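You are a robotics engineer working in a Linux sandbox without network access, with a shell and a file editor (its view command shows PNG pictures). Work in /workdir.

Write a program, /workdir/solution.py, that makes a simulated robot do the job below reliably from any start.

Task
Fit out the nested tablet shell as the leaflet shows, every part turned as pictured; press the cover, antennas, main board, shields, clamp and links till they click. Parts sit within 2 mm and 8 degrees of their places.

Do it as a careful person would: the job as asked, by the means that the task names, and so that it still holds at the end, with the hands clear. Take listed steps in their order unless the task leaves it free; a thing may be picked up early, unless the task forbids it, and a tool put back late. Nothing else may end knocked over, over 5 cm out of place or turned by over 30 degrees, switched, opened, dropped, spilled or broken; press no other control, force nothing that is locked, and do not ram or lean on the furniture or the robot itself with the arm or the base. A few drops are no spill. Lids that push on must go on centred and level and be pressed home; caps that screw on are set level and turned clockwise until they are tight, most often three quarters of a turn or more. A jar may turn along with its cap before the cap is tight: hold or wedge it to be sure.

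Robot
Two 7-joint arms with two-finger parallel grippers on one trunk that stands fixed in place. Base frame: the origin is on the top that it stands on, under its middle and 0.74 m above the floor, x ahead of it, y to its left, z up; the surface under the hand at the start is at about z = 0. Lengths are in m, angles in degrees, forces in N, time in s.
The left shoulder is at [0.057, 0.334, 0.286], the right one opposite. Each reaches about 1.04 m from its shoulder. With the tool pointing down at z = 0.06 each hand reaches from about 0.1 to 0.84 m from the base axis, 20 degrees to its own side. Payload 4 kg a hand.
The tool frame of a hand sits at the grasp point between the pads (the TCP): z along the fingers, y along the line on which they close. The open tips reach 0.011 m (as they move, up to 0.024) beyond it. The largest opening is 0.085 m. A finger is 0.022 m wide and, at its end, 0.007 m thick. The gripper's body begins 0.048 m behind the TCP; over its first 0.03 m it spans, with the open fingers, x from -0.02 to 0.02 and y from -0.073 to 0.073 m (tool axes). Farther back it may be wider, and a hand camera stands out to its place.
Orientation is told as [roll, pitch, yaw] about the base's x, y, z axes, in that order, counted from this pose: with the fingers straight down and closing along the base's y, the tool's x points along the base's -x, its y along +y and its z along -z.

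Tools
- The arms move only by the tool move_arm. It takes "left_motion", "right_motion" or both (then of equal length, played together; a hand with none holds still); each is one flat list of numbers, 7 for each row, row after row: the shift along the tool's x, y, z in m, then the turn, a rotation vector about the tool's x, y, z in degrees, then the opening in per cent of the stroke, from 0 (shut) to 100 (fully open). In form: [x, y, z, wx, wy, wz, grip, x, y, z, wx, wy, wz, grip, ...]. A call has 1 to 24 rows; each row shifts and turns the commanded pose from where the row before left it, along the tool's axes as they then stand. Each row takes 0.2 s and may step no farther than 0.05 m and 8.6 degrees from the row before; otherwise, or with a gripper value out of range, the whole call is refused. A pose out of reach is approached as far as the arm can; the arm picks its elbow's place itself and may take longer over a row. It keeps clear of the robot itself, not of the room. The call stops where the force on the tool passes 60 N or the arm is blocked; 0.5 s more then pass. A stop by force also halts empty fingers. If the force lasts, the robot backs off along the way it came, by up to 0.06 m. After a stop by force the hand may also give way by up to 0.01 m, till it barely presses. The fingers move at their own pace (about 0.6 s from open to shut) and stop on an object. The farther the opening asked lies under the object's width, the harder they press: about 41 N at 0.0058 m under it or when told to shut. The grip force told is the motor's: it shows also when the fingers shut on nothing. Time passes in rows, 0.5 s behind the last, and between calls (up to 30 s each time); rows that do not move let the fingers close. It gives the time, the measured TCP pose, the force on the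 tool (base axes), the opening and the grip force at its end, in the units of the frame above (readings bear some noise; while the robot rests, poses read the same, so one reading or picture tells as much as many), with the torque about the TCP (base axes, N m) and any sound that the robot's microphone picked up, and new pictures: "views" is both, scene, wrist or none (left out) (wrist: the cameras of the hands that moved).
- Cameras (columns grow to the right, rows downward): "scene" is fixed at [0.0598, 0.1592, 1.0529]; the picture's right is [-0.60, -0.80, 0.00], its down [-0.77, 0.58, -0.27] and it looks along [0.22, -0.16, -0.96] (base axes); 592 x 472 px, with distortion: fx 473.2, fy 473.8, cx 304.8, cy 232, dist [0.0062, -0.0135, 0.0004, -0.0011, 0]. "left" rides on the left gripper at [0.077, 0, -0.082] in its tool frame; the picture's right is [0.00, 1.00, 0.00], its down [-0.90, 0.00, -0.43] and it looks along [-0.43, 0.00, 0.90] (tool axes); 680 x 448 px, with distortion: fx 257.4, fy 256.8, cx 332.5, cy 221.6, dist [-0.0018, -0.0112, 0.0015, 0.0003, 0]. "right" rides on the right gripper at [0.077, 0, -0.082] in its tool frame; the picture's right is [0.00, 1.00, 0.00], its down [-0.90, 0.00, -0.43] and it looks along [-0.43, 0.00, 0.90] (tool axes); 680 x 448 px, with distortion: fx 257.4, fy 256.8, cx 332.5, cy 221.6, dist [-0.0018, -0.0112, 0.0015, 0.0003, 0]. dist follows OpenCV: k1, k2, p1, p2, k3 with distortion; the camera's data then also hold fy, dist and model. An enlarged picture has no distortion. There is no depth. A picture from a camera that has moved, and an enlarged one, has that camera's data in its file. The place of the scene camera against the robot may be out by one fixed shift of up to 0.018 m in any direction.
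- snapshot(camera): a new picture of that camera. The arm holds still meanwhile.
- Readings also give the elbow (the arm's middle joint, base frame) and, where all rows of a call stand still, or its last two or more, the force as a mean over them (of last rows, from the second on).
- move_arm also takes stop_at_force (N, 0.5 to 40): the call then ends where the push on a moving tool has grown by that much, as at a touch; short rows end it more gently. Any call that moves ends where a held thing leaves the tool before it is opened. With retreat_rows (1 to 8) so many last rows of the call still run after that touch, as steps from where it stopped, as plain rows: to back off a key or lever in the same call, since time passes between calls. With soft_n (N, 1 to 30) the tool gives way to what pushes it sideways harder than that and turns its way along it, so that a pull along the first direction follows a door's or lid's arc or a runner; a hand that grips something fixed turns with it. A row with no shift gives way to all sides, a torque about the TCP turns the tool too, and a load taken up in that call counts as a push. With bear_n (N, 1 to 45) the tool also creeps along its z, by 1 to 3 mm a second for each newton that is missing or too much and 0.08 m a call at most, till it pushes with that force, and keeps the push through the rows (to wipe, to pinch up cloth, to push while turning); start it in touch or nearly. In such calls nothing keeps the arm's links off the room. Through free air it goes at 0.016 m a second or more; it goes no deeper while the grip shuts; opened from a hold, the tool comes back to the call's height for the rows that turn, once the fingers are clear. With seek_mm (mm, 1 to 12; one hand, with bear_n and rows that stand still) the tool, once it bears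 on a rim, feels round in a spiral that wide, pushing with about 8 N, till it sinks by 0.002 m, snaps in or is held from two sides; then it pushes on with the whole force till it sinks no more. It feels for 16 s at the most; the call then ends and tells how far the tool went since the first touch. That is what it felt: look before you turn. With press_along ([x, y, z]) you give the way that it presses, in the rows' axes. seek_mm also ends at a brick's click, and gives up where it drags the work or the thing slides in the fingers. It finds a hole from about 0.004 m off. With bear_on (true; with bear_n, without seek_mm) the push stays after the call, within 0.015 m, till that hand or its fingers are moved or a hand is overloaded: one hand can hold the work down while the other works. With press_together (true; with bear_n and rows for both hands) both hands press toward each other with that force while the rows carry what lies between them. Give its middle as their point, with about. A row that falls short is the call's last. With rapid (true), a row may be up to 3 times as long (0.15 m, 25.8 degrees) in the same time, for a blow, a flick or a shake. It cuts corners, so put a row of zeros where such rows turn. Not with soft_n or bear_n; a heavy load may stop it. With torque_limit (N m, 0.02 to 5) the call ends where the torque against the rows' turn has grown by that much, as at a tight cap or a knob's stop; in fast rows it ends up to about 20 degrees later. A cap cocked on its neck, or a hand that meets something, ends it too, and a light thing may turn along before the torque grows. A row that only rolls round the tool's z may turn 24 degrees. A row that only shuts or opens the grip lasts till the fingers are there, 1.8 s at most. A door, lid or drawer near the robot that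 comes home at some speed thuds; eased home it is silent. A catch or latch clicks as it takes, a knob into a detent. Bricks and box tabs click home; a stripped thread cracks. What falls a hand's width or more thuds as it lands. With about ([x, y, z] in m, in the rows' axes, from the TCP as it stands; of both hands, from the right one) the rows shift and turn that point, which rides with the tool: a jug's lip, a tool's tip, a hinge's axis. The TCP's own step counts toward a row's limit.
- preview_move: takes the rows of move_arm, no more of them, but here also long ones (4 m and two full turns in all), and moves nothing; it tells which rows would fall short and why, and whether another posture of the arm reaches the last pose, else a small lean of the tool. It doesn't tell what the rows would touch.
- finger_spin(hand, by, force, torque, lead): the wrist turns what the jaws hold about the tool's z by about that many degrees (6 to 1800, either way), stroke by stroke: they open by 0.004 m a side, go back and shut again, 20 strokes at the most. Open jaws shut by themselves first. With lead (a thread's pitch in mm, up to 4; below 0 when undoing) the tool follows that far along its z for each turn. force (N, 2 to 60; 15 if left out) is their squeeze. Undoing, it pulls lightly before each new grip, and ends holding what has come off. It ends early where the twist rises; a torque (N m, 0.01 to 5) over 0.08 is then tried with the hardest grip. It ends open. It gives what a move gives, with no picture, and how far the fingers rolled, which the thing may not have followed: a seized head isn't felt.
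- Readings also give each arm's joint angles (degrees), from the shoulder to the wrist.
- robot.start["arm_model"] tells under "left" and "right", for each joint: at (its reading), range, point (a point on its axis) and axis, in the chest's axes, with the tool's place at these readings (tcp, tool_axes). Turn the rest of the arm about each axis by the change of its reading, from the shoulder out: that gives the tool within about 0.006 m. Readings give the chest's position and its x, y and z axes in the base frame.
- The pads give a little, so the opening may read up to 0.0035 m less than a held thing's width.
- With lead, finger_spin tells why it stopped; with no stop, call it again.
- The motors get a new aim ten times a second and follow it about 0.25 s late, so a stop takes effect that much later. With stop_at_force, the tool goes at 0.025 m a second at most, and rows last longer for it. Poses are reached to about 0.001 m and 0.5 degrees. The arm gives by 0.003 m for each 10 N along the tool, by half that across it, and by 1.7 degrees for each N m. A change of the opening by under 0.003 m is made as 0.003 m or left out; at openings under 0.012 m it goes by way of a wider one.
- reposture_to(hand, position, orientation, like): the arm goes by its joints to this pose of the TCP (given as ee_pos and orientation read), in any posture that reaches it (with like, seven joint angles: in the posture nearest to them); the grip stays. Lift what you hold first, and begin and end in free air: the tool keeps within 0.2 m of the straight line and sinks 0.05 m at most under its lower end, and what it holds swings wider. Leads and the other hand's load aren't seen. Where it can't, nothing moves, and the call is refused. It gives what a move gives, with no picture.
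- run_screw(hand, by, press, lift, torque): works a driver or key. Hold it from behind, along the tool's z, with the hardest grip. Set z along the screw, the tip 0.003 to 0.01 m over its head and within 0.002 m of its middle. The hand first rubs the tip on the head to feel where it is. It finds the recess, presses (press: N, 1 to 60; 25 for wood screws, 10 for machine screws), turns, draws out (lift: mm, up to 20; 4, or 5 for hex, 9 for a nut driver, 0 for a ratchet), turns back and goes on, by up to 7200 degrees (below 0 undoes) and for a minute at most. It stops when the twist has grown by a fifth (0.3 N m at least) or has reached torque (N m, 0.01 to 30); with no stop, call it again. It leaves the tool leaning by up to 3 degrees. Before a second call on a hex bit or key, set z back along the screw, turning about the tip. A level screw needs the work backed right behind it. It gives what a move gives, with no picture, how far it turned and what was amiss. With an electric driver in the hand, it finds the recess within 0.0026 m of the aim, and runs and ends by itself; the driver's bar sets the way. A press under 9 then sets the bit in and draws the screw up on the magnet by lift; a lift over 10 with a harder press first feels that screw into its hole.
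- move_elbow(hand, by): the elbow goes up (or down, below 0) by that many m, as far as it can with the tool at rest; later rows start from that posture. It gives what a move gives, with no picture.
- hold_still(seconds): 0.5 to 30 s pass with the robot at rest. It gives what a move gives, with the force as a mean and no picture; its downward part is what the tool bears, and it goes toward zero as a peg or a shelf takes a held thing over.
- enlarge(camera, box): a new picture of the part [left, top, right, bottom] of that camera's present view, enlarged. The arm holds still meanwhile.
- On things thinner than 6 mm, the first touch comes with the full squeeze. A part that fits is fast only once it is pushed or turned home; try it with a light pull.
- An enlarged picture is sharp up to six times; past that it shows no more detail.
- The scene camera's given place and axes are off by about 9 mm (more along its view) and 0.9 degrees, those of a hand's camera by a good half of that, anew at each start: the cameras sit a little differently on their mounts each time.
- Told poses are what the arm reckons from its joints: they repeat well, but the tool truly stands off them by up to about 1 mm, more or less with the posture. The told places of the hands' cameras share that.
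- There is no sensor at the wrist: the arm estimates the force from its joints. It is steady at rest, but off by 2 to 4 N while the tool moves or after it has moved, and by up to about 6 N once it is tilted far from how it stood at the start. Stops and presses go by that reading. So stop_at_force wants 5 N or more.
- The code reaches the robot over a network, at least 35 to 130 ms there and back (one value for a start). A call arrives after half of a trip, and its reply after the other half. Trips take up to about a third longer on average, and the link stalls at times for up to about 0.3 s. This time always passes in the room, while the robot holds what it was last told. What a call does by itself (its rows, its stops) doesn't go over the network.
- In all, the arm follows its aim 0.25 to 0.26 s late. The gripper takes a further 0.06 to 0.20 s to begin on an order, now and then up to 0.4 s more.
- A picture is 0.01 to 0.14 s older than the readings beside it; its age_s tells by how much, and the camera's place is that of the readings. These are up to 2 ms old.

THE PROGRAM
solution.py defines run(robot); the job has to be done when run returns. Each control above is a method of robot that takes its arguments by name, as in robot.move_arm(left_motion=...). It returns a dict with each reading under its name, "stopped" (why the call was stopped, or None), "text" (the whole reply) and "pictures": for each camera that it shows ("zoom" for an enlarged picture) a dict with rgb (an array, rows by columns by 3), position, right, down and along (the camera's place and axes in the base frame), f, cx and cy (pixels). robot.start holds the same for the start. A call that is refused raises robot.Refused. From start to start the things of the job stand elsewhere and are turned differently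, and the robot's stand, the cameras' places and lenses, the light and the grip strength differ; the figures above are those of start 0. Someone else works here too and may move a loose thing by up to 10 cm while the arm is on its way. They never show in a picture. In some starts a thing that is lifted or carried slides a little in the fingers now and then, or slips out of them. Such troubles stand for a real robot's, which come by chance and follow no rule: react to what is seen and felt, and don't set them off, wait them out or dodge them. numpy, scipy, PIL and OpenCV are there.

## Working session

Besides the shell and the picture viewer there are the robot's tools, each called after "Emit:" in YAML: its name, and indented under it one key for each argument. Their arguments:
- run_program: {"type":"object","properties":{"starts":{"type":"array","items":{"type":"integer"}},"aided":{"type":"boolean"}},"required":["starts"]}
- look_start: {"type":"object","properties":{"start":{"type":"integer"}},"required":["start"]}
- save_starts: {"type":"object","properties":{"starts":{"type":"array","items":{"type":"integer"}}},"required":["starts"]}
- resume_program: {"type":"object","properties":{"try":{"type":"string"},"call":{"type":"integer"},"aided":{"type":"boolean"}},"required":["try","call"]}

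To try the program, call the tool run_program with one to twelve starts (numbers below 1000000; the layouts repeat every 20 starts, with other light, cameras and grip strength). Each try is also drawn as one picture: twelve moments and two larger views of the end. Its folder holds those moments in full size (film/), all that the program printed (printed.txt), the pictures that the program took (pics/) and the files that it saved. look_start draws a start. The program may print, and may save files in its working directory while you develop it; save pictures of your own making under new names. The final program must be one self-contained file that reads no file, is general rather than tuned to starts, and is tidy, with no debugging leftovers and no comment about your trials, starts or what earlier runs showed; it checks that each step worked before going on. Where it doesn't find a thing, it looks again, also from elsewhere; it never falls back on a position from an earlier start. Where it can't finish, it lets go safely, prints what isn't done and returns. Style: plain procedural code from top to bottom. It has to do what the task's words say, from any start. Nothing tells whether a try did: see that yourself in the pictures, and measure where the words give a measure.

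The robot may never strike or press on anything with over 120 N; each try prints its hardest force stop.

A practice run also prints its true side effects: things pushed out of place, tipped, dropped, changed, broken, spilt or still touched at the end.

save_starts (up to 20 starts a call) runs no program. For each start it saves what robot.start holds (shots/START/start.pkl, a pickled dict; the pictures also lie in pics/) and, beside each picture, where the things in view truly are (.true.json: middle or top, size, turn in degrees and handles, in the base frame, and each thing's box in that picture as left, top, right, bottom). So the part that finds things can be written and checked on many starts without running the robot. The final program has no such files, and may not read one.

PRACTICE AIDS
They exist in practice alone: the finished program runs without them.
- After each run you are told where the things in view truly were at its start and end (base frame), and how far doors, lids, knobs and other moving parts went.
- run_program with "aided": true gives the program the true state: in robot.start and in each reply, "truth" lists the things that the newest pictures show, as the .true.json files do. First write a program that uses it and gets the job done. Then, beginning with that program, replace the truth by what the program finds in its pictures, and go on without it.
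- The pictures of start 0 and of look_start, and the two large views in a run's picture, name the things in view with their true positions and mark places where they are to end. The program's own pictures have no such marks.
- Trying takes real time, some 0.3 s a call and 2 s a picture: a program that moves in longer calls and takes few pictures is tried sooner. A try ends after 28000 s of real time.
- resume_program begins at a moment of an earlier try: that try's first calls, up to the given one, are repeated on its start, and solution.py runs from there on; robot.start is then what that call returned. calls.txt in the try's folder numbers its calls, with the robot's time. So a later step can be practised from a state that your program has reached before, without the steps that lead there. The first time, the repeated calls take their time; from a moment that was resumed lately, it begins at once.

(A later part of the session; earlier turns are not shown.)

```bash
cd /workdir && cat src/c_*.py src/d_*.py
```

```text
# ---------------------------------------------------------------- what the parts look like

# A mark is a block or disc of one colour, in the axes that its part has when fitted, with z = 0 at the part's foot.
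Mark = namedtuple("Mark", "x y half_x half_y bottom top colour round")
# The first mark of a kind is its body. 'period' is the least turn after which it looks the same,
# and 'skirt' is how far its foot hangs down round the stand that it lies on.
Kind = namedtuple("Kind", "name size period marks skirt", defaults=[0.0])

MAT, TABLE, SHELL_GREY = (150, 160, 172), (60, 90, 80), (62, 62, 70)
BLACK, STEEL, WHITE, CREAM = (48, 47, 46), (180, 175, 172), (215, 210, 208), (215, 205, 180)
BEIGE, GOLD, ORANGE, RED = (170, 157, 132), (175, 150, 85), (195, 105, 50), (180, 52, 50)


def block(x, y, length, width, bottom, top, colour):
    return Mark(x, y, length / 2, width / 2, bottom, top, colour, False)


def patch(x, y, length, width, height, colour):
    return block(x, y, length, width, height, height, colour)


def disc(x, y, diameter, bottom, top, colour):
    return Mark(x, y, diameter / 2, diameter / 2, bottom, top, colour, True)


def shield(name, width, colour):
    holes = [disc(x, y * (width / 2 - 4), 1.2, 3, 3, BLACK) for x in (-10, 10) for y in (-1, 1)]
    return Kind(name, (28, width, 3), 180, (block(0, 0, 28, width, 0, 3, colour), *holes), skirt=2.0)


CHARGING_BOARD = Kind("charging board", (25, 44, 3), 360, (
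    block(0, 0, 25, 44, 0, 1.4, (40, 38, 36)), block(5.5, 17.9, 12.6, 6.4, 1.4, 2.6, BEIGE),
    block(-7.2, 14.4, 8.4, 13, 1.4, 2.6, STEEL), block(-2.3, 0.2, 7, 14.4, 1.4, 2.6, STEEL),
    block(-8.5, -14.5, 6.2, 13, 1.4, 2.6, BEIGE), block(6.8, -18, 9.8, 6.4, 1.4, 2.6, STEEL),
    block(9.1, 0, 7.6, 8.6, 1.4, 3, STEEL), block(-9.1, 0, 3.6, 12.5, 1.4, 2.4, CREAM),
    disc(8.3, 11.5, 5.5, 1.4, 1.4, BEIGE), disc(8.3, -11.5, 5.5, 1.4, 1.4, BEIGE), disc(-1.1, -18.1, 4.6, 1.4, 2, STEEL)))
COVER = Kind("port cover", (12, 30, 5), 180, (
    block(0, 0, 12, 30, 0, 5, (215, 205, 192)), disc(0, 12, 2.6, 5, 5, STEEL), disc(0, -12, 2.6, 5, 5, STEEL)))
SPEAKER = Kind("speaker", (20, 30, 6), 180, (
    block(0, 0, 19.7, 29.7, 0.8, 5.2, BLACK), block(0, 0, 15, 23, 5.5, 6, STEEL), patch(0, 0, 10.6, 18.4, 6, (58, 60, 68)),
    patch(0, 0, 6, 14, 6, STEEL)))
MOTOR = Kind("motor", (12, 12, 5), 0, (disc(0, 0, 12, 0, 5, STEEL), disc(0, 0, 8.8, 5, 5, RED)))
JACK = Kind("headphone jack", (14, 12, 6), 360, (
    block(0, 0, 14, 12, 0, 6, (70, 155, 80)), patch(0, 2.45, 5.2, 7.1, 6, BLACK),
    *[patch(x, -4.3, 2.6, 2.8, 6, GOLD) for x in (-4.6, 0, 4.6)]))
KEYS = Kind("volume keys", (24, 12, 6), 360, (
    block(0, -1.7, 24, 8.6, 0, 6, ORANGE), *[block(x, 4.3, 10.8, 3.4, 1, 5, STEEL) for x in (-5.9, 5.9)]))
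FRONT_CAMERA = Kind("front camera", (12, 12, 6), 90, (
    block(0, 0, 12, 12, 0, 4.5, BLACK), disc(0, 0, 7.8, 6, 6, STEEL), disc(0, 0, 3.9, 6, 6, (35, 65, 150))))
REAR_CAMERA = Kind("rear camera", (14, 14, 6), 90, (
    block(0, 0, 14, 14, 0, 5.5, (200, 155, 50)), patch(0, 0, 8, 8, 6, (225, 200, 125))))
ANTENNA = Kind("antenna", (26, 14, 5), 180, (
    block(0, 0, 26, 14, 0, 5, (62, 100, 175)), *[patch(x, 0, 1.3, 9.3, 5, GOLD) for x in (-9, -4.5, 0, 4.5, 9)],
    *[patch(x, y, 4.5, 1.3, 5, GOLD) for x, y in ((-6.75, 4), (-2.25, -4), (2.25, 4), (6.75, -4))]))
MAIN_BOARD = Kind("main board", (50, 88, 4), 360, (
    block(0, 0, 50, 88, 0, 1.6, (35, 100, 55)), block(-17, 0, 16, 14, 1.6, 4, STEEL),
    block(21.5, 0, 7, 14, 1.6, 4, CREAM), block(20, 33, 5.2, 8.2, 1.6, 2.5, CREAM),
    block(20, -33, 5.2, 8.2, 1.6, 2.5, CREAM), patch(-3, 24, 26, 24, 3.5, STEEL), patch(-3, 24, 23.3, 21.3, 3.5, BLACK),
    patch(-3, -22, 26, 16, 3.5, STEEL), patch(-3, -22, 23.3, 13.3, 3.5, BLACK)))
LARGE_SHIELD = shield("large shield", 26, (205, 202, 198))
SMALL_SHIELD = shield("small shield", 18, (200, 112, 55))
CLAMP = Kind("ribbon clamp", (10, 24, 6), 180, (
    block(0, 0, 10, 24, 0, 6, (210, 180, 45)), disc(0, 9, 2.6, 6, 6, STEEL), disc(0, -9, 2.6, 6, 6, STEEL)))
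CELL = Kind("battery cell", (90, 44, 4), 360, (
    block(0, 0, 90, 44, 0, 4, (170, 168, 168)), block(-40.25, 0, 9.5, 44, 0, 4, (205, 140, 35)),
    patch(4.6, 0, 74, 38, 4, WHITE), patch(4.6, -4.7, 74, 1.5, 4, (55, 90, 160))))
LINK = Kind("battery link", (39, 12, 4), 360, (
    block(0, 0, 39, 12, 2, 4, RED), block(-15, 0, 9, 12, 0, 4, BLACK), patch(15.3, 0, 5.6, 9.1, 4, STEEL)),
    skirt=1.0)


def topmost_marks(kind, points):
    """The number of the mark that shows at each point from above, or -1 beside the part."""
    numbers = np.full(points.shape[:-1], -1)
    for number, mark in enumerate(kind.marks):
        x, y = np.abs(points[..., 0] - mark.x) / mark.half_x, np.abs(points[..., 1] - mark.y) / mark.half_y
        numbers[(np.hypot(x, y) if mark.round else np.maximum(x, y)) < 1] = number
    return numbers


def paint(kind, points, ground):
    return np.array([mark.colour for mark in kind.marks] + [ground], np.float32)[topmost_marks(kind, points)]


def rim_of(mark, spacing):
    """Points along a mark's outline and the outward directions there."""
    if mark.round:
        angles = np.linspace(0, 2 * np.pi, max(8, int(6.3 * mark.half_x / spacing)), endpoint=False)
        normals = np.column_stack([np.cos(angles), np.sin(angles)])
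        return [mark.x, mark.y] + normals * mark.half_x, normals
    points, normals, half = [], [], np.array([mark.half_x, mark.half_y])
    for normal in np.array([(1.0, 0), (-1, 0), (0, 1), (0, -1)]):
        span = half @ np.abs(normal[::-1]) - 0.5
        count = round(2 * span / spacing)
        for along in (np.arange(count) + 0.5) / max(count, 1) * 2 * span - span:
            points.append([mark.x, mark.y] + normal * half + normal[::-1] * along)
            normals.append(normal)
    return np.array(points), np.array(normals)


@lru_cache(maxsize=None)
def edges_of(kind):
    """Where the colour changes: points at the edges' tops, outward directions, and how far the sides go down."""
    found = []
    for number, mark in enumerate(kind.marks):
        points, normals = rim_of(mark, max(0.7, max(kind.size) / 40))
        inner, outer = (points + normals * step for step in (-0.2, 0.2))
        shows = (topmost_marks(kind, inner) == number) & (topmost_marks(kind, outer) < number)
        shows &= np.any(paint(kind, inner, MAT) != paint(kind, outer, MAT), axis=-1)
        beside = np.array([other.top for other in kind.marks] + [0])[topmost_marks(kind, outer)]
        depths = mark.top - np.clip(beside, mark.bottom, mark.top)
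        found += [(*point, mark.top, *normal, 0, depth)
                  for point, normal, depth in zip(points[shows], normals[shows], depths[shows])]
    found = np.array(found)
    return found[:, :3], found[:, 3:6], found[:, 6]


# ---------------------------------------------------------------- finding parts in pictures

def tones(colours):
    """Brightness and two hues, such that more or less light only shifts the first."""
    red, green, blue = np.moveaxis(np.log(colours + 20), -1, 0)
    return np.stack([(red + green + blue) / 6, red - blue, green - (red + blue) / 2], -1).astype(np.float32)


def spot_parts(view, kind, middle, half, ground, count):
    """The likeliest rough frames of a part, with their scores, in a square round the middle at that level."""
    pitch = np.clip(max(kind.size) / 30, 0.8, 2.0)
    grid = middle + UP * kind.size[2] + plan_grid(half + max(kind.size), half + max(kind.size), pitch / 2)
    colours, inside = sample(view, grid[:-1, :-1])
    colours[~inside] = np.median(colours[inside], axis=0) if inside.any() else 0
    picture = tones(cv2.resize(colours, None, fx=0.5, fy=0.5, interpolation=cv2.INTER_AREA))
    radius = np.hypot(*kind.size[:2]) / 2 + 4
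    yaws = np.arange(0, kind.period or 1, 6.0 if max(kind.size) > 35 else 10.0)
    fits = []
    for yaw in yaws:
        points = plan_grid(radius, radius, pitch) @ turn("z", yaw)
        pattern = tones(cv2.GaussianBlur(paint(kind, points, ground), (0, 0), 0.7))
        mask = np.all(np.abs(points[..., :2]) < np.array(kind.size[:2]) / 2 + 3.5, -1).astype(np.float32)
        pattern = (pattern - pattern[mask > 0].mean(0)) * mask[..., None]
        spread = cv2.filter2D((picture ** 2).sum(-1), -1, mask) - (cv2.filter2D(picture, -1, mask) ** 2).sum(-1) / mask.sum()
        match = sum(cv2.filter2D(picture[..., n], -1, pattern[..., n]) for n in range(3))
        fits.append(2 * match / (np.maximum(spread, 0) + (pattern ** 2).sum()))
    best, which, places = np.max(fits, axis=0), np.argmax(fits, axis=0), grid[:-1:2, :-1:2] + [pitch / 4, pitch / 4, 0]
    best[np.abs(places - middle)[..., :2].max(-1) > half] = -1
    found = []
    for _ in range(count):
        at = np.unravel_index(best.argmax(), best.shape)
        found.append((best[at], level_frame(*places[at][:2], middle[2], yaws[which[at]])))
        best[np.linalg.norm(places - places[at], axis=-1) < min(kind.size[:2])] = -1
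    return found


def edge_profiles(view, kind, frame, offsets):
    """How sharply the colour changes across each edge of the part, and how each edge shifts as the part moves."""
    points, normals, depths = edges_of(kind)
    eye = inward(frame, view.camera.origin)
    side_shows = np.sum((eye - points) * normals, -1) > 0
    points = points - np.outer(depths * side_shows, UP)
    colours, inside = sample(view, outward(frame, points[:, None] + offsets[:, None] * normals[:, None]))
    step = offsets[1] - offsets[0]
    blur = max(0.12, 0.8 * np.linalg.norm(eye) / view.focal[0])
    slope = gaussian_filter1d(np.log(colours + 20), blur / step, axis=1, order=1) * 2.5 * blur / step
    rays = points - eye
    facing = normals - np.outer(np.sum(rays * normals, -1) / rays[:, 2], UP)
    seen = inside[:, len(offsets) // 2]
    return (np.linalg.norm(slope, axis=-1) * inside)[seen], np.hstack([facing, np.radians(np.cross(points, facing))])[seen]


def slide_onto_edges(view, kind, frame, shift, angle):
    """Tries all shifts and turns of the part in its own plane, up to these sizes, and gives the best."""
    step, radius = 0.1, np.hypot(*kind.size[:2]) / 2
    count = int((1.5 * shift + np.radians(angle) * radius) / step) + 6
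    strength, rates = edge_profiles(view, kind, frame, np.arange(-count, count + 1) * step)
    if not len(strength):
        return frame
    strength = maximum_filter1d(strength / (strength + 0.15), 3, axis=1)
    shifts = np.arange(-shift, shift + 0.01, 0.25)
    turns = np.linspace(-angle, angle, 2 * int(np.radians(angle) * radius / 0.3) + 3) if kind.period else [0.0]
    tries = np.stack(np.meshgrid(shifts, shifts, turns), -1).reshape(-1, 3)
    scores = sum(row[np.rint(tries @ rate[[0, 1, 5]] / step).astype(int) + count] for row, rate in zip(strength, rates))
    x, y, yaw = tries[np.argmax(scores)]
    return nudged(frame, [x, y, 0, 0, 0, yaw])


def settle_on_edges(views, kind, frame, freedom):
    """Fits the frame to the nearest edges, as far as 'freedom' lets it shift and turn; also gives the share that fit."""
    offsets = np.linspace(-1.5, 1.5, 61)
    freedom = np.array(freedom, float) * [1, 1, 1, 1, 1, kind.period > 0] + 1e-3
    total = np.zeros(6)
    for width in (0.45, 0.35, 0.25, 0.25):
        strength, rates = map(np.concatenate, zip(*[edge_profiles(view, kind, frame, offsets) for view in views]))
        peaks = (strength >= maximum_filter1d(strength, 3, axis=1)) & (strength > 0.04)
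        worth = peaks * strength / (strength + 0.15) * np.exp(-0.5 * (offsets / width) ** 2)
        misses, weights = offsets[worth.argmax(1)], worth.max(1, initial=0) / 0.3 ** 2
        change = np.linalg.solve(rates.T * weights @ rates + np.diag(freedom ** -2),
                                 rates.T @ (weights * misses) - total * freedom ** -2)
        frame, total = nudged(frame, change), total + change
    fitting = np.sum((weights > 0) & (np.abs(misses) < 0.26))
    return frame, fitting / max(len(misses), 0.6 * len(views) * len(edges_of(kind)[0]))


def fit_part(view, kind, guess, shift, angle):
    """The part's frame near a guess in the same plane, and the share of its edges that the picture bears out."""
    frame = slide_onto_edges(view, kind, guess, shift, angle)
    frame = slide_onto_edges(view, kind, frame, 1.0, 2.0)
    return settle_on_edges([view], kind, frame, (2, 2, 0, 0, 0, 3))


def either_way(kind, frame):
    """The frame and, if the part looks different that way round, the same frame half a turn on."""
    return [frame, nudged(frame, [0, 0, 0, 0, 0, 180])][:2 if kind.period == 360 else 1]


def edge_support(view, kind, frame):
    """How strongly the picture shows edges just where the part would have them."""
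    offsets = np.linspace(-1.0, 1.0, 21)
    strength, _ = edge_profiles(view, kind, frame, offsets)
    worth = strength / (strength + 0.1) * np.exp(-0.5 * (offsets / 0.35) ** 2)
    return worth.max(1).sum() / max(len(worth), 1)


def colour_miss(view, kind, frame):
    """How far the part's colours lie from those in the picture, whatever the light; marks too fine to show don't count."""
    points = plan_grid(kind.size[0] / 2, kind.size[1] / 2, max(kind.size) / 60).reshape(1, -1, 3)
    numbers = topmost_marks(kind, points)
    points[..., 2] = np.array([mark.top for mark in kind.marks])[numbers]
    colours, inside = sample(view, outward(frame, points))
    pixel = np.linalg.norm(frame.origin - view.camera.origin) / view.focal[0]
    shown = {}
    for number, mark in enumerate(kind.marks):
        if np.sum(inside & (numbers == number)) > 20 and min(mark.half_x, mark.half_y) > 2 * pixel:
            shown.setdefault(mark.colour, []).extend(colours[inside & (numbers == number)])
    if not shown:
        return np.inf
    lit = np.minimum(np.geomspace(0.3, 4, 27)[:, None, None] * list(shown), 255)
    misses = tones(np.array([np.median(seen, axis=0) for seen in shown.values()])) - tones(lit)
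    return np.linalg.norm(misses, axis=-1).mean(-1).min()

# ---------------------------------------------------------------- the leaflet's steps

# A part's place in the shell's frame, the height of the brackets round it, the hand's yaw
# against it (0 closes the fingers across the shell) and, if it clicks, where along it to press.
Seat = namedtuple("Seat", "kind x y level brackets closing press", defaults=[None])

SEATS = [
    Seat(CHARGING_BOARD, 102.5, 0, 0, 2.5, 0),
    Seat(COVER, 108.5, 0, 2.0, 0, 0, press=-2),
    Seat(SPEAKER, 90, 53, 0, 2.5, 90),
    Seat(SPEAKER, 90, -53, 0, 2.5, 90),
    Seat(MOTOR, 48, -62, 0, 2.5, 90),
    Seat(JACK, 48, 63, 0, 2.5, 90),
    Seat(KEYS, -16, 63, 0, 2.5, 90),
    Seat(FRONT_CAMERA, -96, -59, 0, 2.5, 90),
    Seat(REAR_CAMERA, -96, 59, 0, 2.5, 90),
    Seat(ANTENNA, -62, 59, 0, 2.5, 90, press=0),
    Seat(ANTENNA, -62, -59, 0, 2.5, 90, press=0),
    Seat(MAIN_BOARD, -73, 0, 1.5, 4.0, 90, press=0),
    Seat(LARGE_SHIELD, -76, 24, 2.7, 0, 0, press=0),
    Seat(SMALL_SHIELD, -76, -22, 2.7, 0, 0, press=0),
    Seat(CLAMP, -37, 0, 0.3, 2.5, 0, press=0),
    Seat(CELL, 19, 31, 0, 2.5, 0),
    Seat(CELL, 19, -31, 0, 2.5, 0),
    Seat(LINK, -38, 33, 3.0, 0, 0, press=-5),
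    Seat(LINK, -38, -33, 3.0, 0, 0, press=-5),
]


def frame_of(seat):
    return level_frame(seat.x, seat.y, seat.level, 0)


# ---------------------------------------------------------------- planning, in the shell's frame

# How a part is held: the hand's yaw against it and its lean, the fingertips' middle in the part's
# frame, the part's width there, and how far above its goal the fingers have to let it go.
Grip = namedtuple("Grip", "yaw lean tips width drop")
# One carry of a part by one hand.
Carry = namedtuple("Carry", "cost hand start goal grip")

TABLE_LEVEL, MAT_LEVEL, STAND_LEVEL, RIM_LEVEL = -FLOOR, 5 - FLOOR, 13 - FLOOR, 8.0
BENCH_HALF, MAT_HALF, NEST_HALF, INNER_HALF = np.array([(600, 300), (121, 117), (135, 90), (115.4, 70.4)])
RELIEF_PITCH = 0.5
FINGER_WIDTH, FINGER_THICKNESS, PLAY = 22.0, 7.0, 6.0
SAFE_BITE, DEEP_BITE = 3.4, 4.0
LEANS = (0, -10, 10, -15, 15, -20, 20, -25, 25, -30, -35)
RESTING_COST = 4.0


def shell_relief(fitted):
    """A map of how high the shell, and the parts already in it, stand over its floor."""
    points = plan_grid(*NEST_HALF, RELIEF_PITCH)
    relief = np.where(np.any(np.abs(points[..., :2]) > INNER_HALF, -1), RIM_LEVEL, 0.0)
    for boss in BOSSES:
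        relief[np.linalg.norm(points[..., :2] - boss[:2], axis=-1) < 3] = boss[2]
    for seat in SEATS:
        local = points - [seat.x, seat.y, 0]
        beyond = np.abs(local[..., :2]) - np.array(seat.kind.size[:2]) / 2
        arm = 5.2 if min(seat.kind.size[:2]) >= 20 else 3.0
        brackets = (beyond.min(-1) > -arm) & (np.abs(beyond.max(-1) - 1.1) < 0.8)
        relief = np.maximum(relief, seat.brackets * brackets)
        if seat in fitted:
            near = beyond.max(-1) < 0.1
            tops = np.array([mark.top for mark in seat.kind.marks] + [0])[topmost_marks(seat.kind, local[near] * 0.99)]
            relief[near] = np.maximum(relief[near], seat.level + tops)
    return relief


def relief_cells(points):
    return np.rint((np.clip(points[..., :2], -BENCH_HALF, BENCH_HALF) + BENCH_HALF) / RELIEF_PITCH).astype(np.int32)


def bench_relief(job, current):
    """The shell's map with the bench round it: the mats, the stands, and on them the parts whose turn has not come."""
    relief = np.pad(shell_relief(job.fitted), np.outer((BENCH_HALF - NEST_HALF)[::-1] / RELIEF_PITCH, [1, 1]).astype(int),
                    constant_values=TABLE_LEVEL)
    for mat in job.mats:
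        cv2.fillConvexPoly(relief, relief_cells(outward(mat, corners(*MAT_HALF + 1))), MAT_LEVEL)
    for seat, stand in job.stands.items():
        length, width, height = seat.kind.size
        if seat in job.fitted or seat is current:
            length, width, height = length - 5, width - 5, 0
        cv2.fillConvexPoly(relief, relief_cells(outward(stand, corners(length / 2, width / 2))), STAND_LEVEL + height)
    return relief


def depth_in_ground(relief, frame, points):
    """How deep points of a frame lie in what is below them."""
    places = outward(frame, points)
    cells = relief_cells(places)
    return relief[cells[..., 1], cells[..., 0]] - places[..., 2]


def best_grip(kind, start, goal, yaw, lean, relief):
    """Slides the fingers along the part to where they get the deepest hold that fits at both ends; with its cost."""
    body, axes = kind.marks[0], turn("z", yaw)
    length, width = abs([2 * body.half_x, 2 * body.half_y, 0] @ axes[:, 0]), abs(kind.size @ axes[:, 1])
    middle = axes[:, 0] * ([body.x, body.y, 0] @ axes[:, 0])
    needed = min(SAFE_BITE, body.top + 1.2)
    side = np.linspace(-0.5, 0.5, 41) * (2 if body.round else length - 1)
    shifts = np.arange(-round(length / 2 + 8), round(length / 2 + 8) + 0.1, 0.5)
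    half = FINGER_WIDTH / 2 + 0.8
    rim = [(x, 0) for x in np.linspace(-half, half, 25)] + [(x, z) for x in (-half, half) for z in range(1, 12)]
    across = width / 2 + np.linspace(0.8, FINGER_THICKNESS + PLAY / 2 + 0.5, 11)
    fingers = np.array([(x, y, z) for x, z in rim for y in (*across, *-across)]) @ turn("y", lean).T
    points = middle + (fingers + np.outer(shifts, [1, 0, 0])[:, None]) @ axes.T
    at_start, at_goal = (depth_in_ground(relief, end, points).max(1) + 0.3 for end in (start, goal))
    along, sine, cosine = side - shifts[:, None], np.sin(np.radians(lean)), np.cos(np.radians(lean))
    outside = (np.abs(along) * cosine - FINGER_WIDTH / 2 + 1) / max(abs(sine), 0.01)
    underside = np.maximum(-along * sine / cosine, np.where(along * sine < 0, 100.0 * (outside > 0), outside))
    lowest = np.percentile(underside, min(100 * 5 / np.ptp(side), 50), axis=1)
    height = np.maximum(np.clip(at_goal, body.top - lowest - DEEP_BITE, body.top - lowest - needed), at_start)
    bite, drop = body.top - lowest - height, np.maximum(at_goal - height, 0)
    depths = np.clip(body.top - underside - height[:, None], 1e-6, 3)
    off_centre = np.abs(depths @ side / depths.sum(1))
    costs = (0.4 * (DEEP_BITE - bite) + 3 * np.maximum(needed - bite, 0) + 0.5 * drop + off_centre / 12
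             + np.abs(shifts) / 100 + 100 * (bite < 0.5) + 100 * (drop > 4.8))
    best = costs.argmin()
    tips = middle + axes[:, 0] * shifts[best] + UP * height[best]
    return costs[best], Grip(yaw, lean, tips, width, drop[best])


def gripping(hand, frame, grip):
    """The pose of the hand that holds a part at this frame of the base."""
    tips = compose(frame, tool_frame(Pose(grip.tips, grip.yaw, grip.lean)))
    return pose_of(tips._replace(origin=outward(tips, [0, 0, -tip_reach(hand, grip.width)])))


def strain(hand, frame, grip):
    """How awkward it is for a hand to hold a part at this frame; without end if it cannot."""
    pose = gripping(hand, compose(hand.shell, frame), grip)
    if not (within_reach(hand, pose) and abs(pose.roll) < 30 and min(LEANS) - 1 < pose.lean < max(LEANS) + 10):
        return np.inf
    return max(np.linalg.norm(wrist_from_shoulder(hand, pose)) - 620, 0) / 60 + abs(pose.roll) / 10


def carries(hands, kind, frame, goal, closings, relief):
    """The ways in which one hand can carry a part to a goal, cheapest first."""
    found = []
    starts = [compose(frame, level_frame(0, 0, 0, spin)) for spin in range(0, 360, kind.period or 30)]
    for hand in hands:
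        for yaw in [closing + flip for closing in closings for flip in (0, 180)]:
            kept = 0
            for lean in LEANS:
                rough = Grip(yaw, lean, np.zeros(3), 20.0, 0.0)
                if kept >= 3 or strain(hand, goal, rough) == np.inf:
                    continue
                ends = [unwound(hand, gripping(hand, compose(hand.shell, end), rough)).yaw for end in (*starts, goal)]
                swings = np.abs(np.array(ends[:-1]) - ends[-1]) / (30 if kind is CHARGING_BOARD else 200)
                swings += np.abs(np.array(ends[:-1]) - hand.pose.yaw) / 1000 + 0.4 * hand.parked
                efforts = swings + [strain(hand, start, rough) for start in starts]
                kept += efforts.min() < np.inf
                for number in np.argsort(efforts)[:1 if lean else 4]:
                    if efforts[number] < np.inf:
                        cost, grip = best_grip(kind, starts[number], goal, yaw, lean, relief)
                        cost += strain(hand, starts[number], grip) + strain(hand, goal, grip) + swings[number]
                        found.append(Carry(cost + abs(lean) / 8 + 2 * bool(lean and kind.skirt), hand, starts[number], goal, grip))
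    return sorted((carry for carry in found if carry.cost < 50), key=lambda carry: carry.cost)


def resting_places(job, seat, frame, relief):
    """Where a part can be put down, to take it anew: its own stand, and where a battery bay bears all its quarters."""
    kind = seat.kind
    if seat in job.stands and np.linalg.norm(job.stands[seat].origin - frame.origin) > 5:
        yield job.stands[seat]
    outline = plan_grid(kind.size[0] / 2 - 0.5, kind.size[1] / 2 - 0.5, 0.5)
    for bay in [seat for seat in SEATS if seat.kind is CELL and kind is not CHARGING_BOARD]:
        for yaw in range(0, kind.period or 1, 45):
            ground = depth_in_ground(relief, level_frame(bay.x, bay.y, 0, yaw), outline)
            borne = outline[(ground > ground.max() - 0.1) & np.all(np.abs(outline[..., :2]) > 2, -1)]
            if len(np.unique(borne[:, :2] > 0, axis=0)) == 4:
                yield level_frame(bay.x, bay.y, ground.max(), yaw)


def bad_omen(carry, failed):
    """The added cost of a carry for being like one in which the fingers did not get hold of the part."""
    between = abs(wrap(yaw_of(carry.start) + carry.grip.yaw - yaw_of(failed.start) - failed.grip.yaw))
    same = between < 20 and carry.hand is failed.hand and carry.grip.lean == failed.grip.lean
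    return 2.5 * (abs(wrap(between, 180)) < 20) + 2.0 * same


def plan(job, seat, frame):
    """First carries that bring a part toward its seat: straight there, or by way of a resting place."""
    kind, hands, relief = seat.kind, job.hands, bench_relief(job, seat)
    options = carries(hands, kind, frame, frame_of(seat), [seat.closing], relief)
    if len(options) < 2 or options[0].cost > RESTING_COST or job.failed:
        closings = [0, 90] if max(kind.size) < 40 else [seat.closing]
        for place in resting_places(job, seat, frame, relief):
            onward = carries(hands, kind, place, frame_of(seat), [seat.closing], relief)
            if onward:
                options += [carry._replace(cost=carry.cost + onward[0].cost + RESTING_COST)
                            for carry in carries(hands, kind, frame, place, closings, relief)]
    return sorted(options, key=lambda carry: carry.cost + sum(bad_omen(carry, failed) for failed in job.failed))


def roomier_place(kind, frame, relief):
    """Where a part can be slid to, over level ground, so that the fingers get room round it."""
    start = at_level(levelled(frame), lowest_level(frame, kind.size))
    foot, surround = (plan_grid(kind.size[0] / 2 + margin, kind.size[1] / 2 + margin, 1.0) for margin in (0, 12))
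    options = []
    for direction in range(0, 360, 15):
        in_way = np.sum(depth_in_ground(relief, start, foot) > 1.2)
        for distance in range(2, 40, 2):
            place = nudged(start, [*turn("z", direction)[:, 0] * distance, 0, 0, 0])
            before, in_way = in_way, np.sum(depth_in_ground(relief, place, foot) > 1.2)
            unevenness = np.minimum(np.abs(depth_in_ground(relief, place, surround)), 4).mean()
            options.append((unevenness + distance / 300 + 9 * (in_way > before) + 3 * (distance < 7), place))
            if in_way > before:
                break
    return min(options, key=lambda option: option[0])[1]


def free_spot(kind, frame, relief):
    """A point on a part, near its middle, and a yaw at which shut fingertips touch it and nothing beside it."""
    tips = plan_grid(FINGER_WIDTH / 2 + 1, FINGER_THICKNESS + 1, 1.0)
    options = []
    for offset, yaw in product(plan_grid(6, 6, 2.0).reshape(-1, 3), yaw_of(frame) + np.array([0, 90, 45, 135])):
        point = outward(frame, offset + UP * kind.size[2])
        in_way = depth_in_ground(relief, level_frame(*point, yaw), tips).max() + 1
        options.append((np.linalg.norm(offset) + 10 * max(in_way, 0), point, yaw))
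    return min(options, key=lambda option: option[0])[1:]
```

```bash
cd /workdir && cat src/e_*.py src/f_*.py
```

```text
# ---------------------------------------------------------------- looking for a part

LEAFLET_FOOT = 190.0
MAT_SQUARES = [(side * x, y) for side in (-1, 1) for x, y in ((225, -110), (400, -110), (400, 70), (225, 70))]
BENCH_SQUARES = np.array([(x, y) for x in range(-400, 401, 200) for y in (-110, 80)])
# The levels at which a loose part may lie, and the colour round it there.
GROUNDS = ((STAND_LEVEL, MAT), (MAT_LEVEL, MAT), (TABLE_LEVEL, TABLE), (3.0, SHELL_GREY))


def overlook(hands, x, y, half, yaw):
    """A sharp picture, from as straight above as a hand gets, of a square of the bench; x, y and yaw are the shell's."""
    choices = [(hand, viewpoints(hand, outward(hand.shell, [x, y, 0]), yaw_of(hand.shell) + yaw, 1.9 * half, ahead=12))
               for hand in hands]
    choices = [(min(cost for cost, _ in options) + hand.parked, hand, options) for hand, options in choices if options]
    for _, hand, options in sorted(choices, key=lambda choice: choice[0]):
        try:
            take_turn(hand, hands)
            go_to_look(hand, options)
        except OutOfSight:
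            continue
        square = [x, y, 0] + corners(half + 35, half + 35)
        return [(hand, close_view(hand, outward(hand.shell, square)), outward(hand.shell, [x, y, 0]), half)]
    return []


def survey(hands, squares, half, yaw):
    return [picture for x, y in squares for picture in overlook(hands, x, y, half, yaw)]


def candidates(kind, pictures, grounds):
    """The likeliest frames of a part in these pictures, in the shell's frame, with their scores."""
    spots = [(score, frame, hand, view) for hand, view, middle, half in pictures for level, colour in grounds
             for score, frame in spot_parts(view, kind, middle + UP * (level - kind.skirt), half + 20, colour, 3)
             if score > 0.2 and inward(hand.shell, frame.origin)[1] < LEAFLET_FOOT]
    found = []
    for score, frame, hand, view in sorted(spots, key=lambda spot: -spot[0])[:12 * len(grounds)]:
        for guess in either_way(kind, frame):
            frame, support = fit_part(view, kind, guess, 2.0, 7.0)
            found.append((1.5 * score + 0.7 * support - 2 * colour_miss(view, kind, frame), relative(hand.shell, frame)))
    return found


def overlap(kind, frame, other_kind, other_frame):
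    """Whether, seen from above, the middle of one of two parts lies in the other."""
    return any(np.all(np.abs(inward(levelled(outer), inner.origin)[:2]) < np.array(size[:2]) / 2 + 3)
               for size, outer, inner in ((kind.size, frame, other_frame), (other_kind.size, other_frame, frame)))


def find_mat(pictures, side):
    """The frame of the light blue mat on one side of the shell; of each spot the dullest picture counts, for the glare."""
    grid = plan_grid(330, 330, 2.0) + [side * 330, -20, MAT_LEVEL]
    layers = [sample(view, outward(hand.shell, grid)) for hand, view, _, _ in pictures]
    blue = np.min([np.where(inside, colours[..., 2], np.inf) for colours, inside in layers], axis=0)
    return spot_rectangle(np.where(blue < np.inf, blue, TABLE[2]), grid, MAT_HALF, {0: 1.0, 12: 0.0}, 1.0)[1]


def find_stands(job):
    """Looks over both mats and notes where the part for each seat lies; big parts come first, as small ones show in them."""
    pictures = survey(job.hands, MAT_SQUARES, 100, 0)
    job.mats = [find_mat(pictures, side) for side in (-1, 1)]
    found = [(score + kind.size[0] * kind.size[1] / 4000, kind, frame) for kind in dict.fromkeys(seat.kind for seat in SEATS)
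             for score, frame in candidates(kind, pictures, GROUNDS[:1]) if score > 0.5]
    for _, kind, frame in sorted(found, key=lambda candidate: -candidate[0]):
        seats = [seat for seat in SEATS if seat.kind is kind and seat not in job.stands]
        if seats and not any(overlap(kind, frame, seat.kind, stand) for seat, stand in job.stands.items()):
            job.stands[seats[0]] = frame


def others_at(job, seat, frame):
    """The other parts, as seats with their frames, that are known to lie where this one is taken to be."""
    known = [(other, frame_of(other)) for other in job.fitted]
    known += [(other, stand) for other, stand in job.stands.items() if other not in job.fitted and other.kind is not seat.kind]
    return [(other, place) for other, place in known if overlap(seat.kind, frame, other.kind, place)]


def search(job, seat, last):
    """Where a part may be: close to where it was last, farther round that, and then anywhere on the bench."""
    rounds = [(BENCH_SQUARES, 100, 270), (BENCH_SQUARES + [60, -60], 100, 90), (BENCH_SQUARES - [60, -60], 100, 180)]
    if last is not None:
        rounds[:0] = [([last[:2]], 60, 0), (last[:2] + corners(70, 70)[:, :2], 70, 90)]
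    tried = [frame_of(other).origin for other in job.fitted if other.kind is seat.kind]
    for squares, half, yaw in rounds:
        found = candidates(seat.kind, survey(job.hands, squares, half, yaw), GROUNDS)
        found = [(score - 0.5 * bool(others_at(job, seat, frame)), frame) for score, frame in found]
        fresh = (frame for score, frame in sorted(found, key=lambda candidate: -candidate[0]) if score > 0.35
                 and all(np.linalg.norm((frame.origin - place)[:2]) > min(seat.kind.size[:2]) * 0.7 for place in tried))
        for frame in islice(fresh, 1 + min(len(squares), 3)):
            tried.append(frame.origin)
            yield frame


# ---------------------------------------------------------------- measuring a part

def view_of(hand, kind, frame, margin):
    outline = corners(kind.size[0] / 2 + margin, kind.size[1] / 2 + margin, kind.size[2])
    return close_view(hand, outward(frame, outline))


def triangulate(views, kind, frames):
    """Slides a part's frame in each of two pictures along its line of sight, to where the two come nearest."""
    tops = np.array([outward(frame, UP * kind.size[2]) for frame in frames])
    sights = tops - [view.camera.origin for view in views]
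    shares = np.linalg.lstsq(sights.T * [1, -1], tops[1] - tops[0], rcond=None)[0]
    return [frame._replace(origin=frame.origin + share * sight) for frame, share, sight in zip(frames, shares, sights)]


def fit_in_both(views, kind, guesses, shift, angle, tilt=4.0):
    """How well two pictures bear out the part, and its frame in space."""
    frames = triangulate(views, kind, [fit_part(view, kind, guess, shift, angle)[0] for view, guess in zip(views, guesses)])
    frame = frames[0]._replace(origin=(frames[0].origin + frames[1].origin) / 2)
    offsets = [np.clip(frame.origin - seen.origin, -0.8, 0.8) for seen in frames]
    views = [SimpleNamespace(**{**vars(view), "camera": view.camera._replace(origin=view.camera.origin + offset)})
             for view, offset in zip(views, offsets)]
    for _ in range(2):
        frame, support = settle_on_edges(views, kind, frame, (2, 2, 2, tilt, tilt, 3))
    return support - 2 * max(min(colour_miss(view, kind, frame) for view in views) - 0.25, 0), frame


def fit_afresh(views, kind, place):
    """Fits of a part that lies near this place at any height, turn and tilt."""
    spots = [max((spot_parts(view, kind, place, 16, colour, 1)[0] for colour in (MAT, TABLE, SHELL_GREY)),
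                 key=lambda spot: spot[0])[1] for view in views]
    top = np.mean([outward(frame, UP * kind.size[2]) for frame in triangulate(views, kind, spots)], axis=0)
    for tilt, count in ((0, 1), (12, 6), (26, 10), (40, 12)):
        for flat in either_way(kind, spots[0]):
            for direction in np.arange(count) * 360 / count:
                axes = small_turn(turn("z", direction) @ [tilt, 0, 0]) @ flat.axes
                yield fit_in_both(views, kind, [Frame(top - axes @ UP * kind.size[2], axes)] * 2, 2.0, 6.0 + tilt / 5)


def come_to_rest(views, kind, support, frame):
    """The frame without the tilt and height that are only the pictures' error."""
    flat = level_frame(*(outward(frame, UP * kind.size[2]) - UP * kind.size[2]), yaw_of(frame))
    flat_support, flat = fit_in_both(views, kind, [flat, flat], 2.0, 4.0, tilt=0.0)
    if flat_support < support - 0.12 or tilt_of(frame) > 12:
        return frame
    levels = FLOOR + np.array([STAND_LEVEL - kind.skirt, MAT_LEVEL, TABLE_LEVEL])
    level = levels[np.abs(levels - flat.origin[2]).argmin()]
    return at_level(levelled(flat), level if abs(level - flat.origin[2]) < 1.8 else flat.origin[2])


def examine(hand, kind, guess, yaw):
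    """Looks at a part closely from two sides; gives how well the pictures bear it out, and its frame in the base."""
    options = viewpoints(hand, guess.origin, yaw, CLEAR_HEIGHT + max(kind.size) / 2)
    go_to_look(hand, options)
    views = [view_of(hand, kind, guess, 16)]

    def parallax(pose):
        sights = guess.origin - [views[0].camera.origin, outward(tool_frame(pose), hand.mount.origin)]
        return np.linalg.norm(np.subtract(*(sights / sights[:, 2:])))

    go_to_look(hand, [(cost + abs(unwound(hand, pose).yaw - hand.pose.yaw) / 30 + 60 * max(0.38 - parallax(pose), 0), pose)
                      for cost, pose in options if parallax(pose) > 0.2])
    views.append(view_of(hand, kind, guess, 16))
    best = fit_in_both(views, kind, [guess, guess], 5.0, 9.0)
    for fit in fit_afresh(views, kind, guess.origin) if best[0] < 0.75 else ():
        best = max(best, fit, key=lambda fit: fit[0])
        if best[0] > 0.85:
            break
    if best[0] < 0.67:
        raise Missing(f"the {kind.name} is not there")
    return best[0], come_to_rest(views, kind, *best)


def confirm(hand, kind, frame):
    """Looks at the part once more from between the open fingers."""
    seen, support = fit_part(view_of(hand, kind, frame, 8), kind, frame, 2.5, 2.0)
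    if support < 0.4:
        raise Missing(f"the {kind.name} is no longer there")
    return seen._replace(origin=(seen.origin + frame.origin) / 2)


def sight_shell(hand):
    """The shell's frame as the camera finds it from here, which takes out the arm's error in this posture."""
    view = close_view(hand, outward(hand.shell, corners(125, 78)))
    numbers, rays = find_bosses(view, hand.shell, 3.0)

    def misses(change):
        found = boss_misses(view.camera, nudged(hand.shell, change), numbers, rays).ravel() / 0.06
        return np.concatenate([found, change / [1, 1, 0.4, 0.08, 0.08, 0.2]])

    if len(numbers) < 2:
        return hand.shell
    return nudged(hand.shell, least_squares(misses, np.zeros(6), loss="soft_l1", f_scale=2.0).x)

# ---------------------------------------------------------------- taking, setting down and pressing

CARRY_LEVEL, RIBBON_CARRY_LEVEL = 34.0, 95.0
HARDEST_PRESS = 53.0


def holds(hand, grip):
    return hand.squeeze > 5 and grip.width - 3.6 < hand.gap < grip.width + 1.5


def carrying(hand, kind, frame, grip):
    """The pose that holds a part over this frame, just high enough to clear everything on the bench."""
    level = RIBBON_CARRY_LEVEL if kind is CHARGING_BOARD else CARRY_LEVEL
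    return gripping(hand, at_level(frame, level + frame.origin[2] - lowest_level(frame, kind.size)), grip)


def poised(hand, frame, grip, distance):
    return gripping(hand, nudged(frame, [0, 0, distance, 0, 0, 0]), grip)


def held_frame(hand, grip):
    return compose(hand.tool, relative(tool_frame(gripping(hand, ORIGIN, grip)), ORIGIN))


def take(hand, kind, frame, grip):
    """Grips a part and lifts it; gives the grip as it came out."""
    hand.opening = grip.width + PLAY
    travel(hand, poised(hand, frame, grip, 12), CLEAR_HEIGHT)
    frame = confirm(hand, kind, frame)
    go(hand, poised(hand, frame, grip, 7), step=4, across=0.6, upward=0.8)
    move(hand, poised(hand, frame, grip, -0.2), step=2)
    miss = (hand.tool.origin - gripping(hand, frame, grip).position) @ frame.axes @ turn("z", grip.yaw)
    if miss[2] > 2.2:
        raise Trouble(f"the fingers do not get down beside the {kind.name}")
    grip = grip._replace(tips=grip.tips + turn("z", grip.yaw) @ (miss * [1, 0, 1]))
    set_opening(hand, grip.width - 5)
    if not holds(hand, grip):
        raise Trouble(f"the fingers did not close on the {kind.name}")
    go(hand, carrying(hand, kind, frame, grip), step=6)
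    if tilt_of(frame) > 1:
        go(hand, carrying(hand, kind, levelled(frame), grip), step=6)
    return grip


def check_hold(hand, kind, grip):
    """The grip as the camera sees it. The fingers keep a part centred and square, but it may slide along them;
    one that seems to have come toward the camera may as well have sunk, which does no harm."""
    view = view_of(hand, kind, held_frame(hand, grip), 6)
    along = turn("z", grip.yaw)[:, 0]
    shifts = np.arange(-5, 5.1, 0.25)
    supports = [edge_support(view, kind, held_frame(hand, grip._replace(tips=grip.tips + along * shift))) for shift in shifts]
    best = np.argmax(supports - 0.1 * (np.abs(shifts) > 0.8))
    if not holds(hand, grip) or supports[best] < 0.25:
        raise Trouble(f"the {kind.name} has slipped in the fingers")
    return grip._replace(tips=grip.tips + along * (shifts[best] if shifts[best] < -1.6 else min(shifts[best] / 2, 0.5)))


def set_down(hand, kind, goal, grip):
    """Carries the held part to a frame of the shell, lowers it till it or the fingers touch, and lets go."""
    frame = compose(hand.shell, goal)
    go(hand, carrying(hand, kind, frame, grip), step=18)
    go(hand, gripping(hand, at_level(frame, FLOOR + 12), grip), step=6)
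    grip = check_hold(hand, kind, grip)
    frame = at_level(levelled(compose(sight_shell(hand), goal)), frame.origin[2] + grip.drop)
    pose = gripping(hand, frame, grip)
    for height in (3.5, 5.5, 5.5):
        go(hand, raised(pose, height), step=3, across=0.3, upward=0.8)
        move(hand, raised(pose, -1.5), step=1.2)
        miss = hand.tool.origin - pose.position
        if miss[2] < 0.7 or np.abs(miss[:2]).max() < 0.55:
            break
    move(hand, at_height(pose, hand.tool.origin[2]))
    set_opening(hand, grip.width + PLAY)
    go(hand, raised(pose, 22), step=6)


def let_go(hand):
    """Lowers whatever the fingers still hold onto what lies below, opens them and rises."""
    if hand.squeeze > 5 and hand.gap > 2:
        move(hand, at_height(hand.pose, tip_reach(hand, hand.gap)), step=3, stop_at_force=6)
        set_opening(hand, min(hand.gap + PLAY, STROKE))
    move(hand, at_height(hand.pose, max(hand.pose.position[2], CLEAR_HEIGHT)), step=8)


def bear_down(hand, touch, depths):
    """Pushes straight down, ever harder, till something clicks; gives how far over this pose the fingers stop."""
    at_rest, slack = hand.force, np.zeros(3)
    for depth in depths:
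        reply = move(hand, touch._replace(position=touch.position - UP * depth + slack), step=1.5)
        if hand.clicked or reply["stopped"] or np.linalg.norm(hand.force) > HARDEST_PRESS:
            break
        slack += (hand.force - at_rest) * [0.2, 0.2, 0]
    proud = hand.tool.origin[2] - touch.position[2]
    move(hand, raised(touch, 1), step=4)
    move(hand, raised(touch, 22), step=5)
    return proud


def touches(hands, point, yaw):
    """The hands and poses that put shut fingertips on a point of the shell's frame, along this yaw; easiest first.
    A leaning hand touches with the low edge of its tips, so it may as well stand crosswise."""
    options = []
    for hand, lean, turned in product(hands, (0, -12, -20, -28), (0, 90, 180, 270)):
        tip = [FINGER_WIDTH / 2 * -np.sign(lean), 0, tip_reach(hand, 0)]
        pose = Pose(outward(hand.shell, point), yaw_of(hand.shell) + yaw + turned, lean)
        pose = pose._replace(position=outward(tool_frame(pose), np.negative(tip)))
        if within_reach(hand, pose) and (turned % 180 == 0 or lean <= -20):
            swing = abs(unwound(hand, pose).yaw - hand.pose.yaw)
            options.append((hand.parked - lean / 6 + across_body(hand, pose) / 10 + swing / 400, hand, pose))
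    return [option[1:] for option in sorted(options, key=lambda option: option[0])]


def hover(hands, point, yaw):
    """Brings shut fingertips just over a point of the shell's frame; gives the hand and the pose at which they touch it."""
    for hand, touch in touches(hands, point, yaw):
        take_turn(hand, hands)
        if can_follow(hand, [raised(touch, 20), touch]):
            hand.opening = 0.0
            travel(hand, raised(touch, 12), CLEAR_HEIGHT)
            go(hand, raised(touch, 4), step=4, across=0.7, upward=0.5)
            return hand, touch
    raise Trouble("no hand gets there")


def press(hands, seat):
    """Presses on a part with shut fingers, till it clicks if it is to; tells whether it went home."""
    length, width, height = seat.kind.size
    spot = [seat.x + (seat.press or 0), np.clip(seat.y, -61, 61), seat.level + height]
    hand, touch = hover(hands, spot, 0 if length >= width else 90)
    if seat.press is None:
        return bear_down(hand, touch, [2.5]) < 1.0
    return bear_down(hand, touch, [4, 7, 10, 13, *range(16, 36, 2)]) < 0.4 or any(each.clicked for each in hands)


def drag(hands, kind, frame, goal, relief):
    """Slides a part from one frame of the shell to another, under a light push of the shut fingertips."""
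    point, yaw = free_spot(kind, frame, relief)
    hand, touch = hover(hands, point, yaw)
    for depth in range(2, 10):
        move(hand, raised(touch, -depth), step=2)
        if hand.tool.origin[2] > hand.pose.position[2] + 1.4:
            break
    angle = wrap(yaw_of(goal) - yaw_of(frame), kind.period) if kind.period else 0.0
    middle = outward(hand.shell, frame.origin)
    shift = outward(hand.shell, goal.origin) - middle
    end = hand.pose._replace(position=middle + turn("z", angle) @ (hand.pose.position - middle) + shift * [1, 1, 0],
                             yaw=hand.pose.yaw + angle)
    move(hand, end, step=2, stop_at_force=12)
    move(hand, raised(hand.pose, 24), step=5)
```

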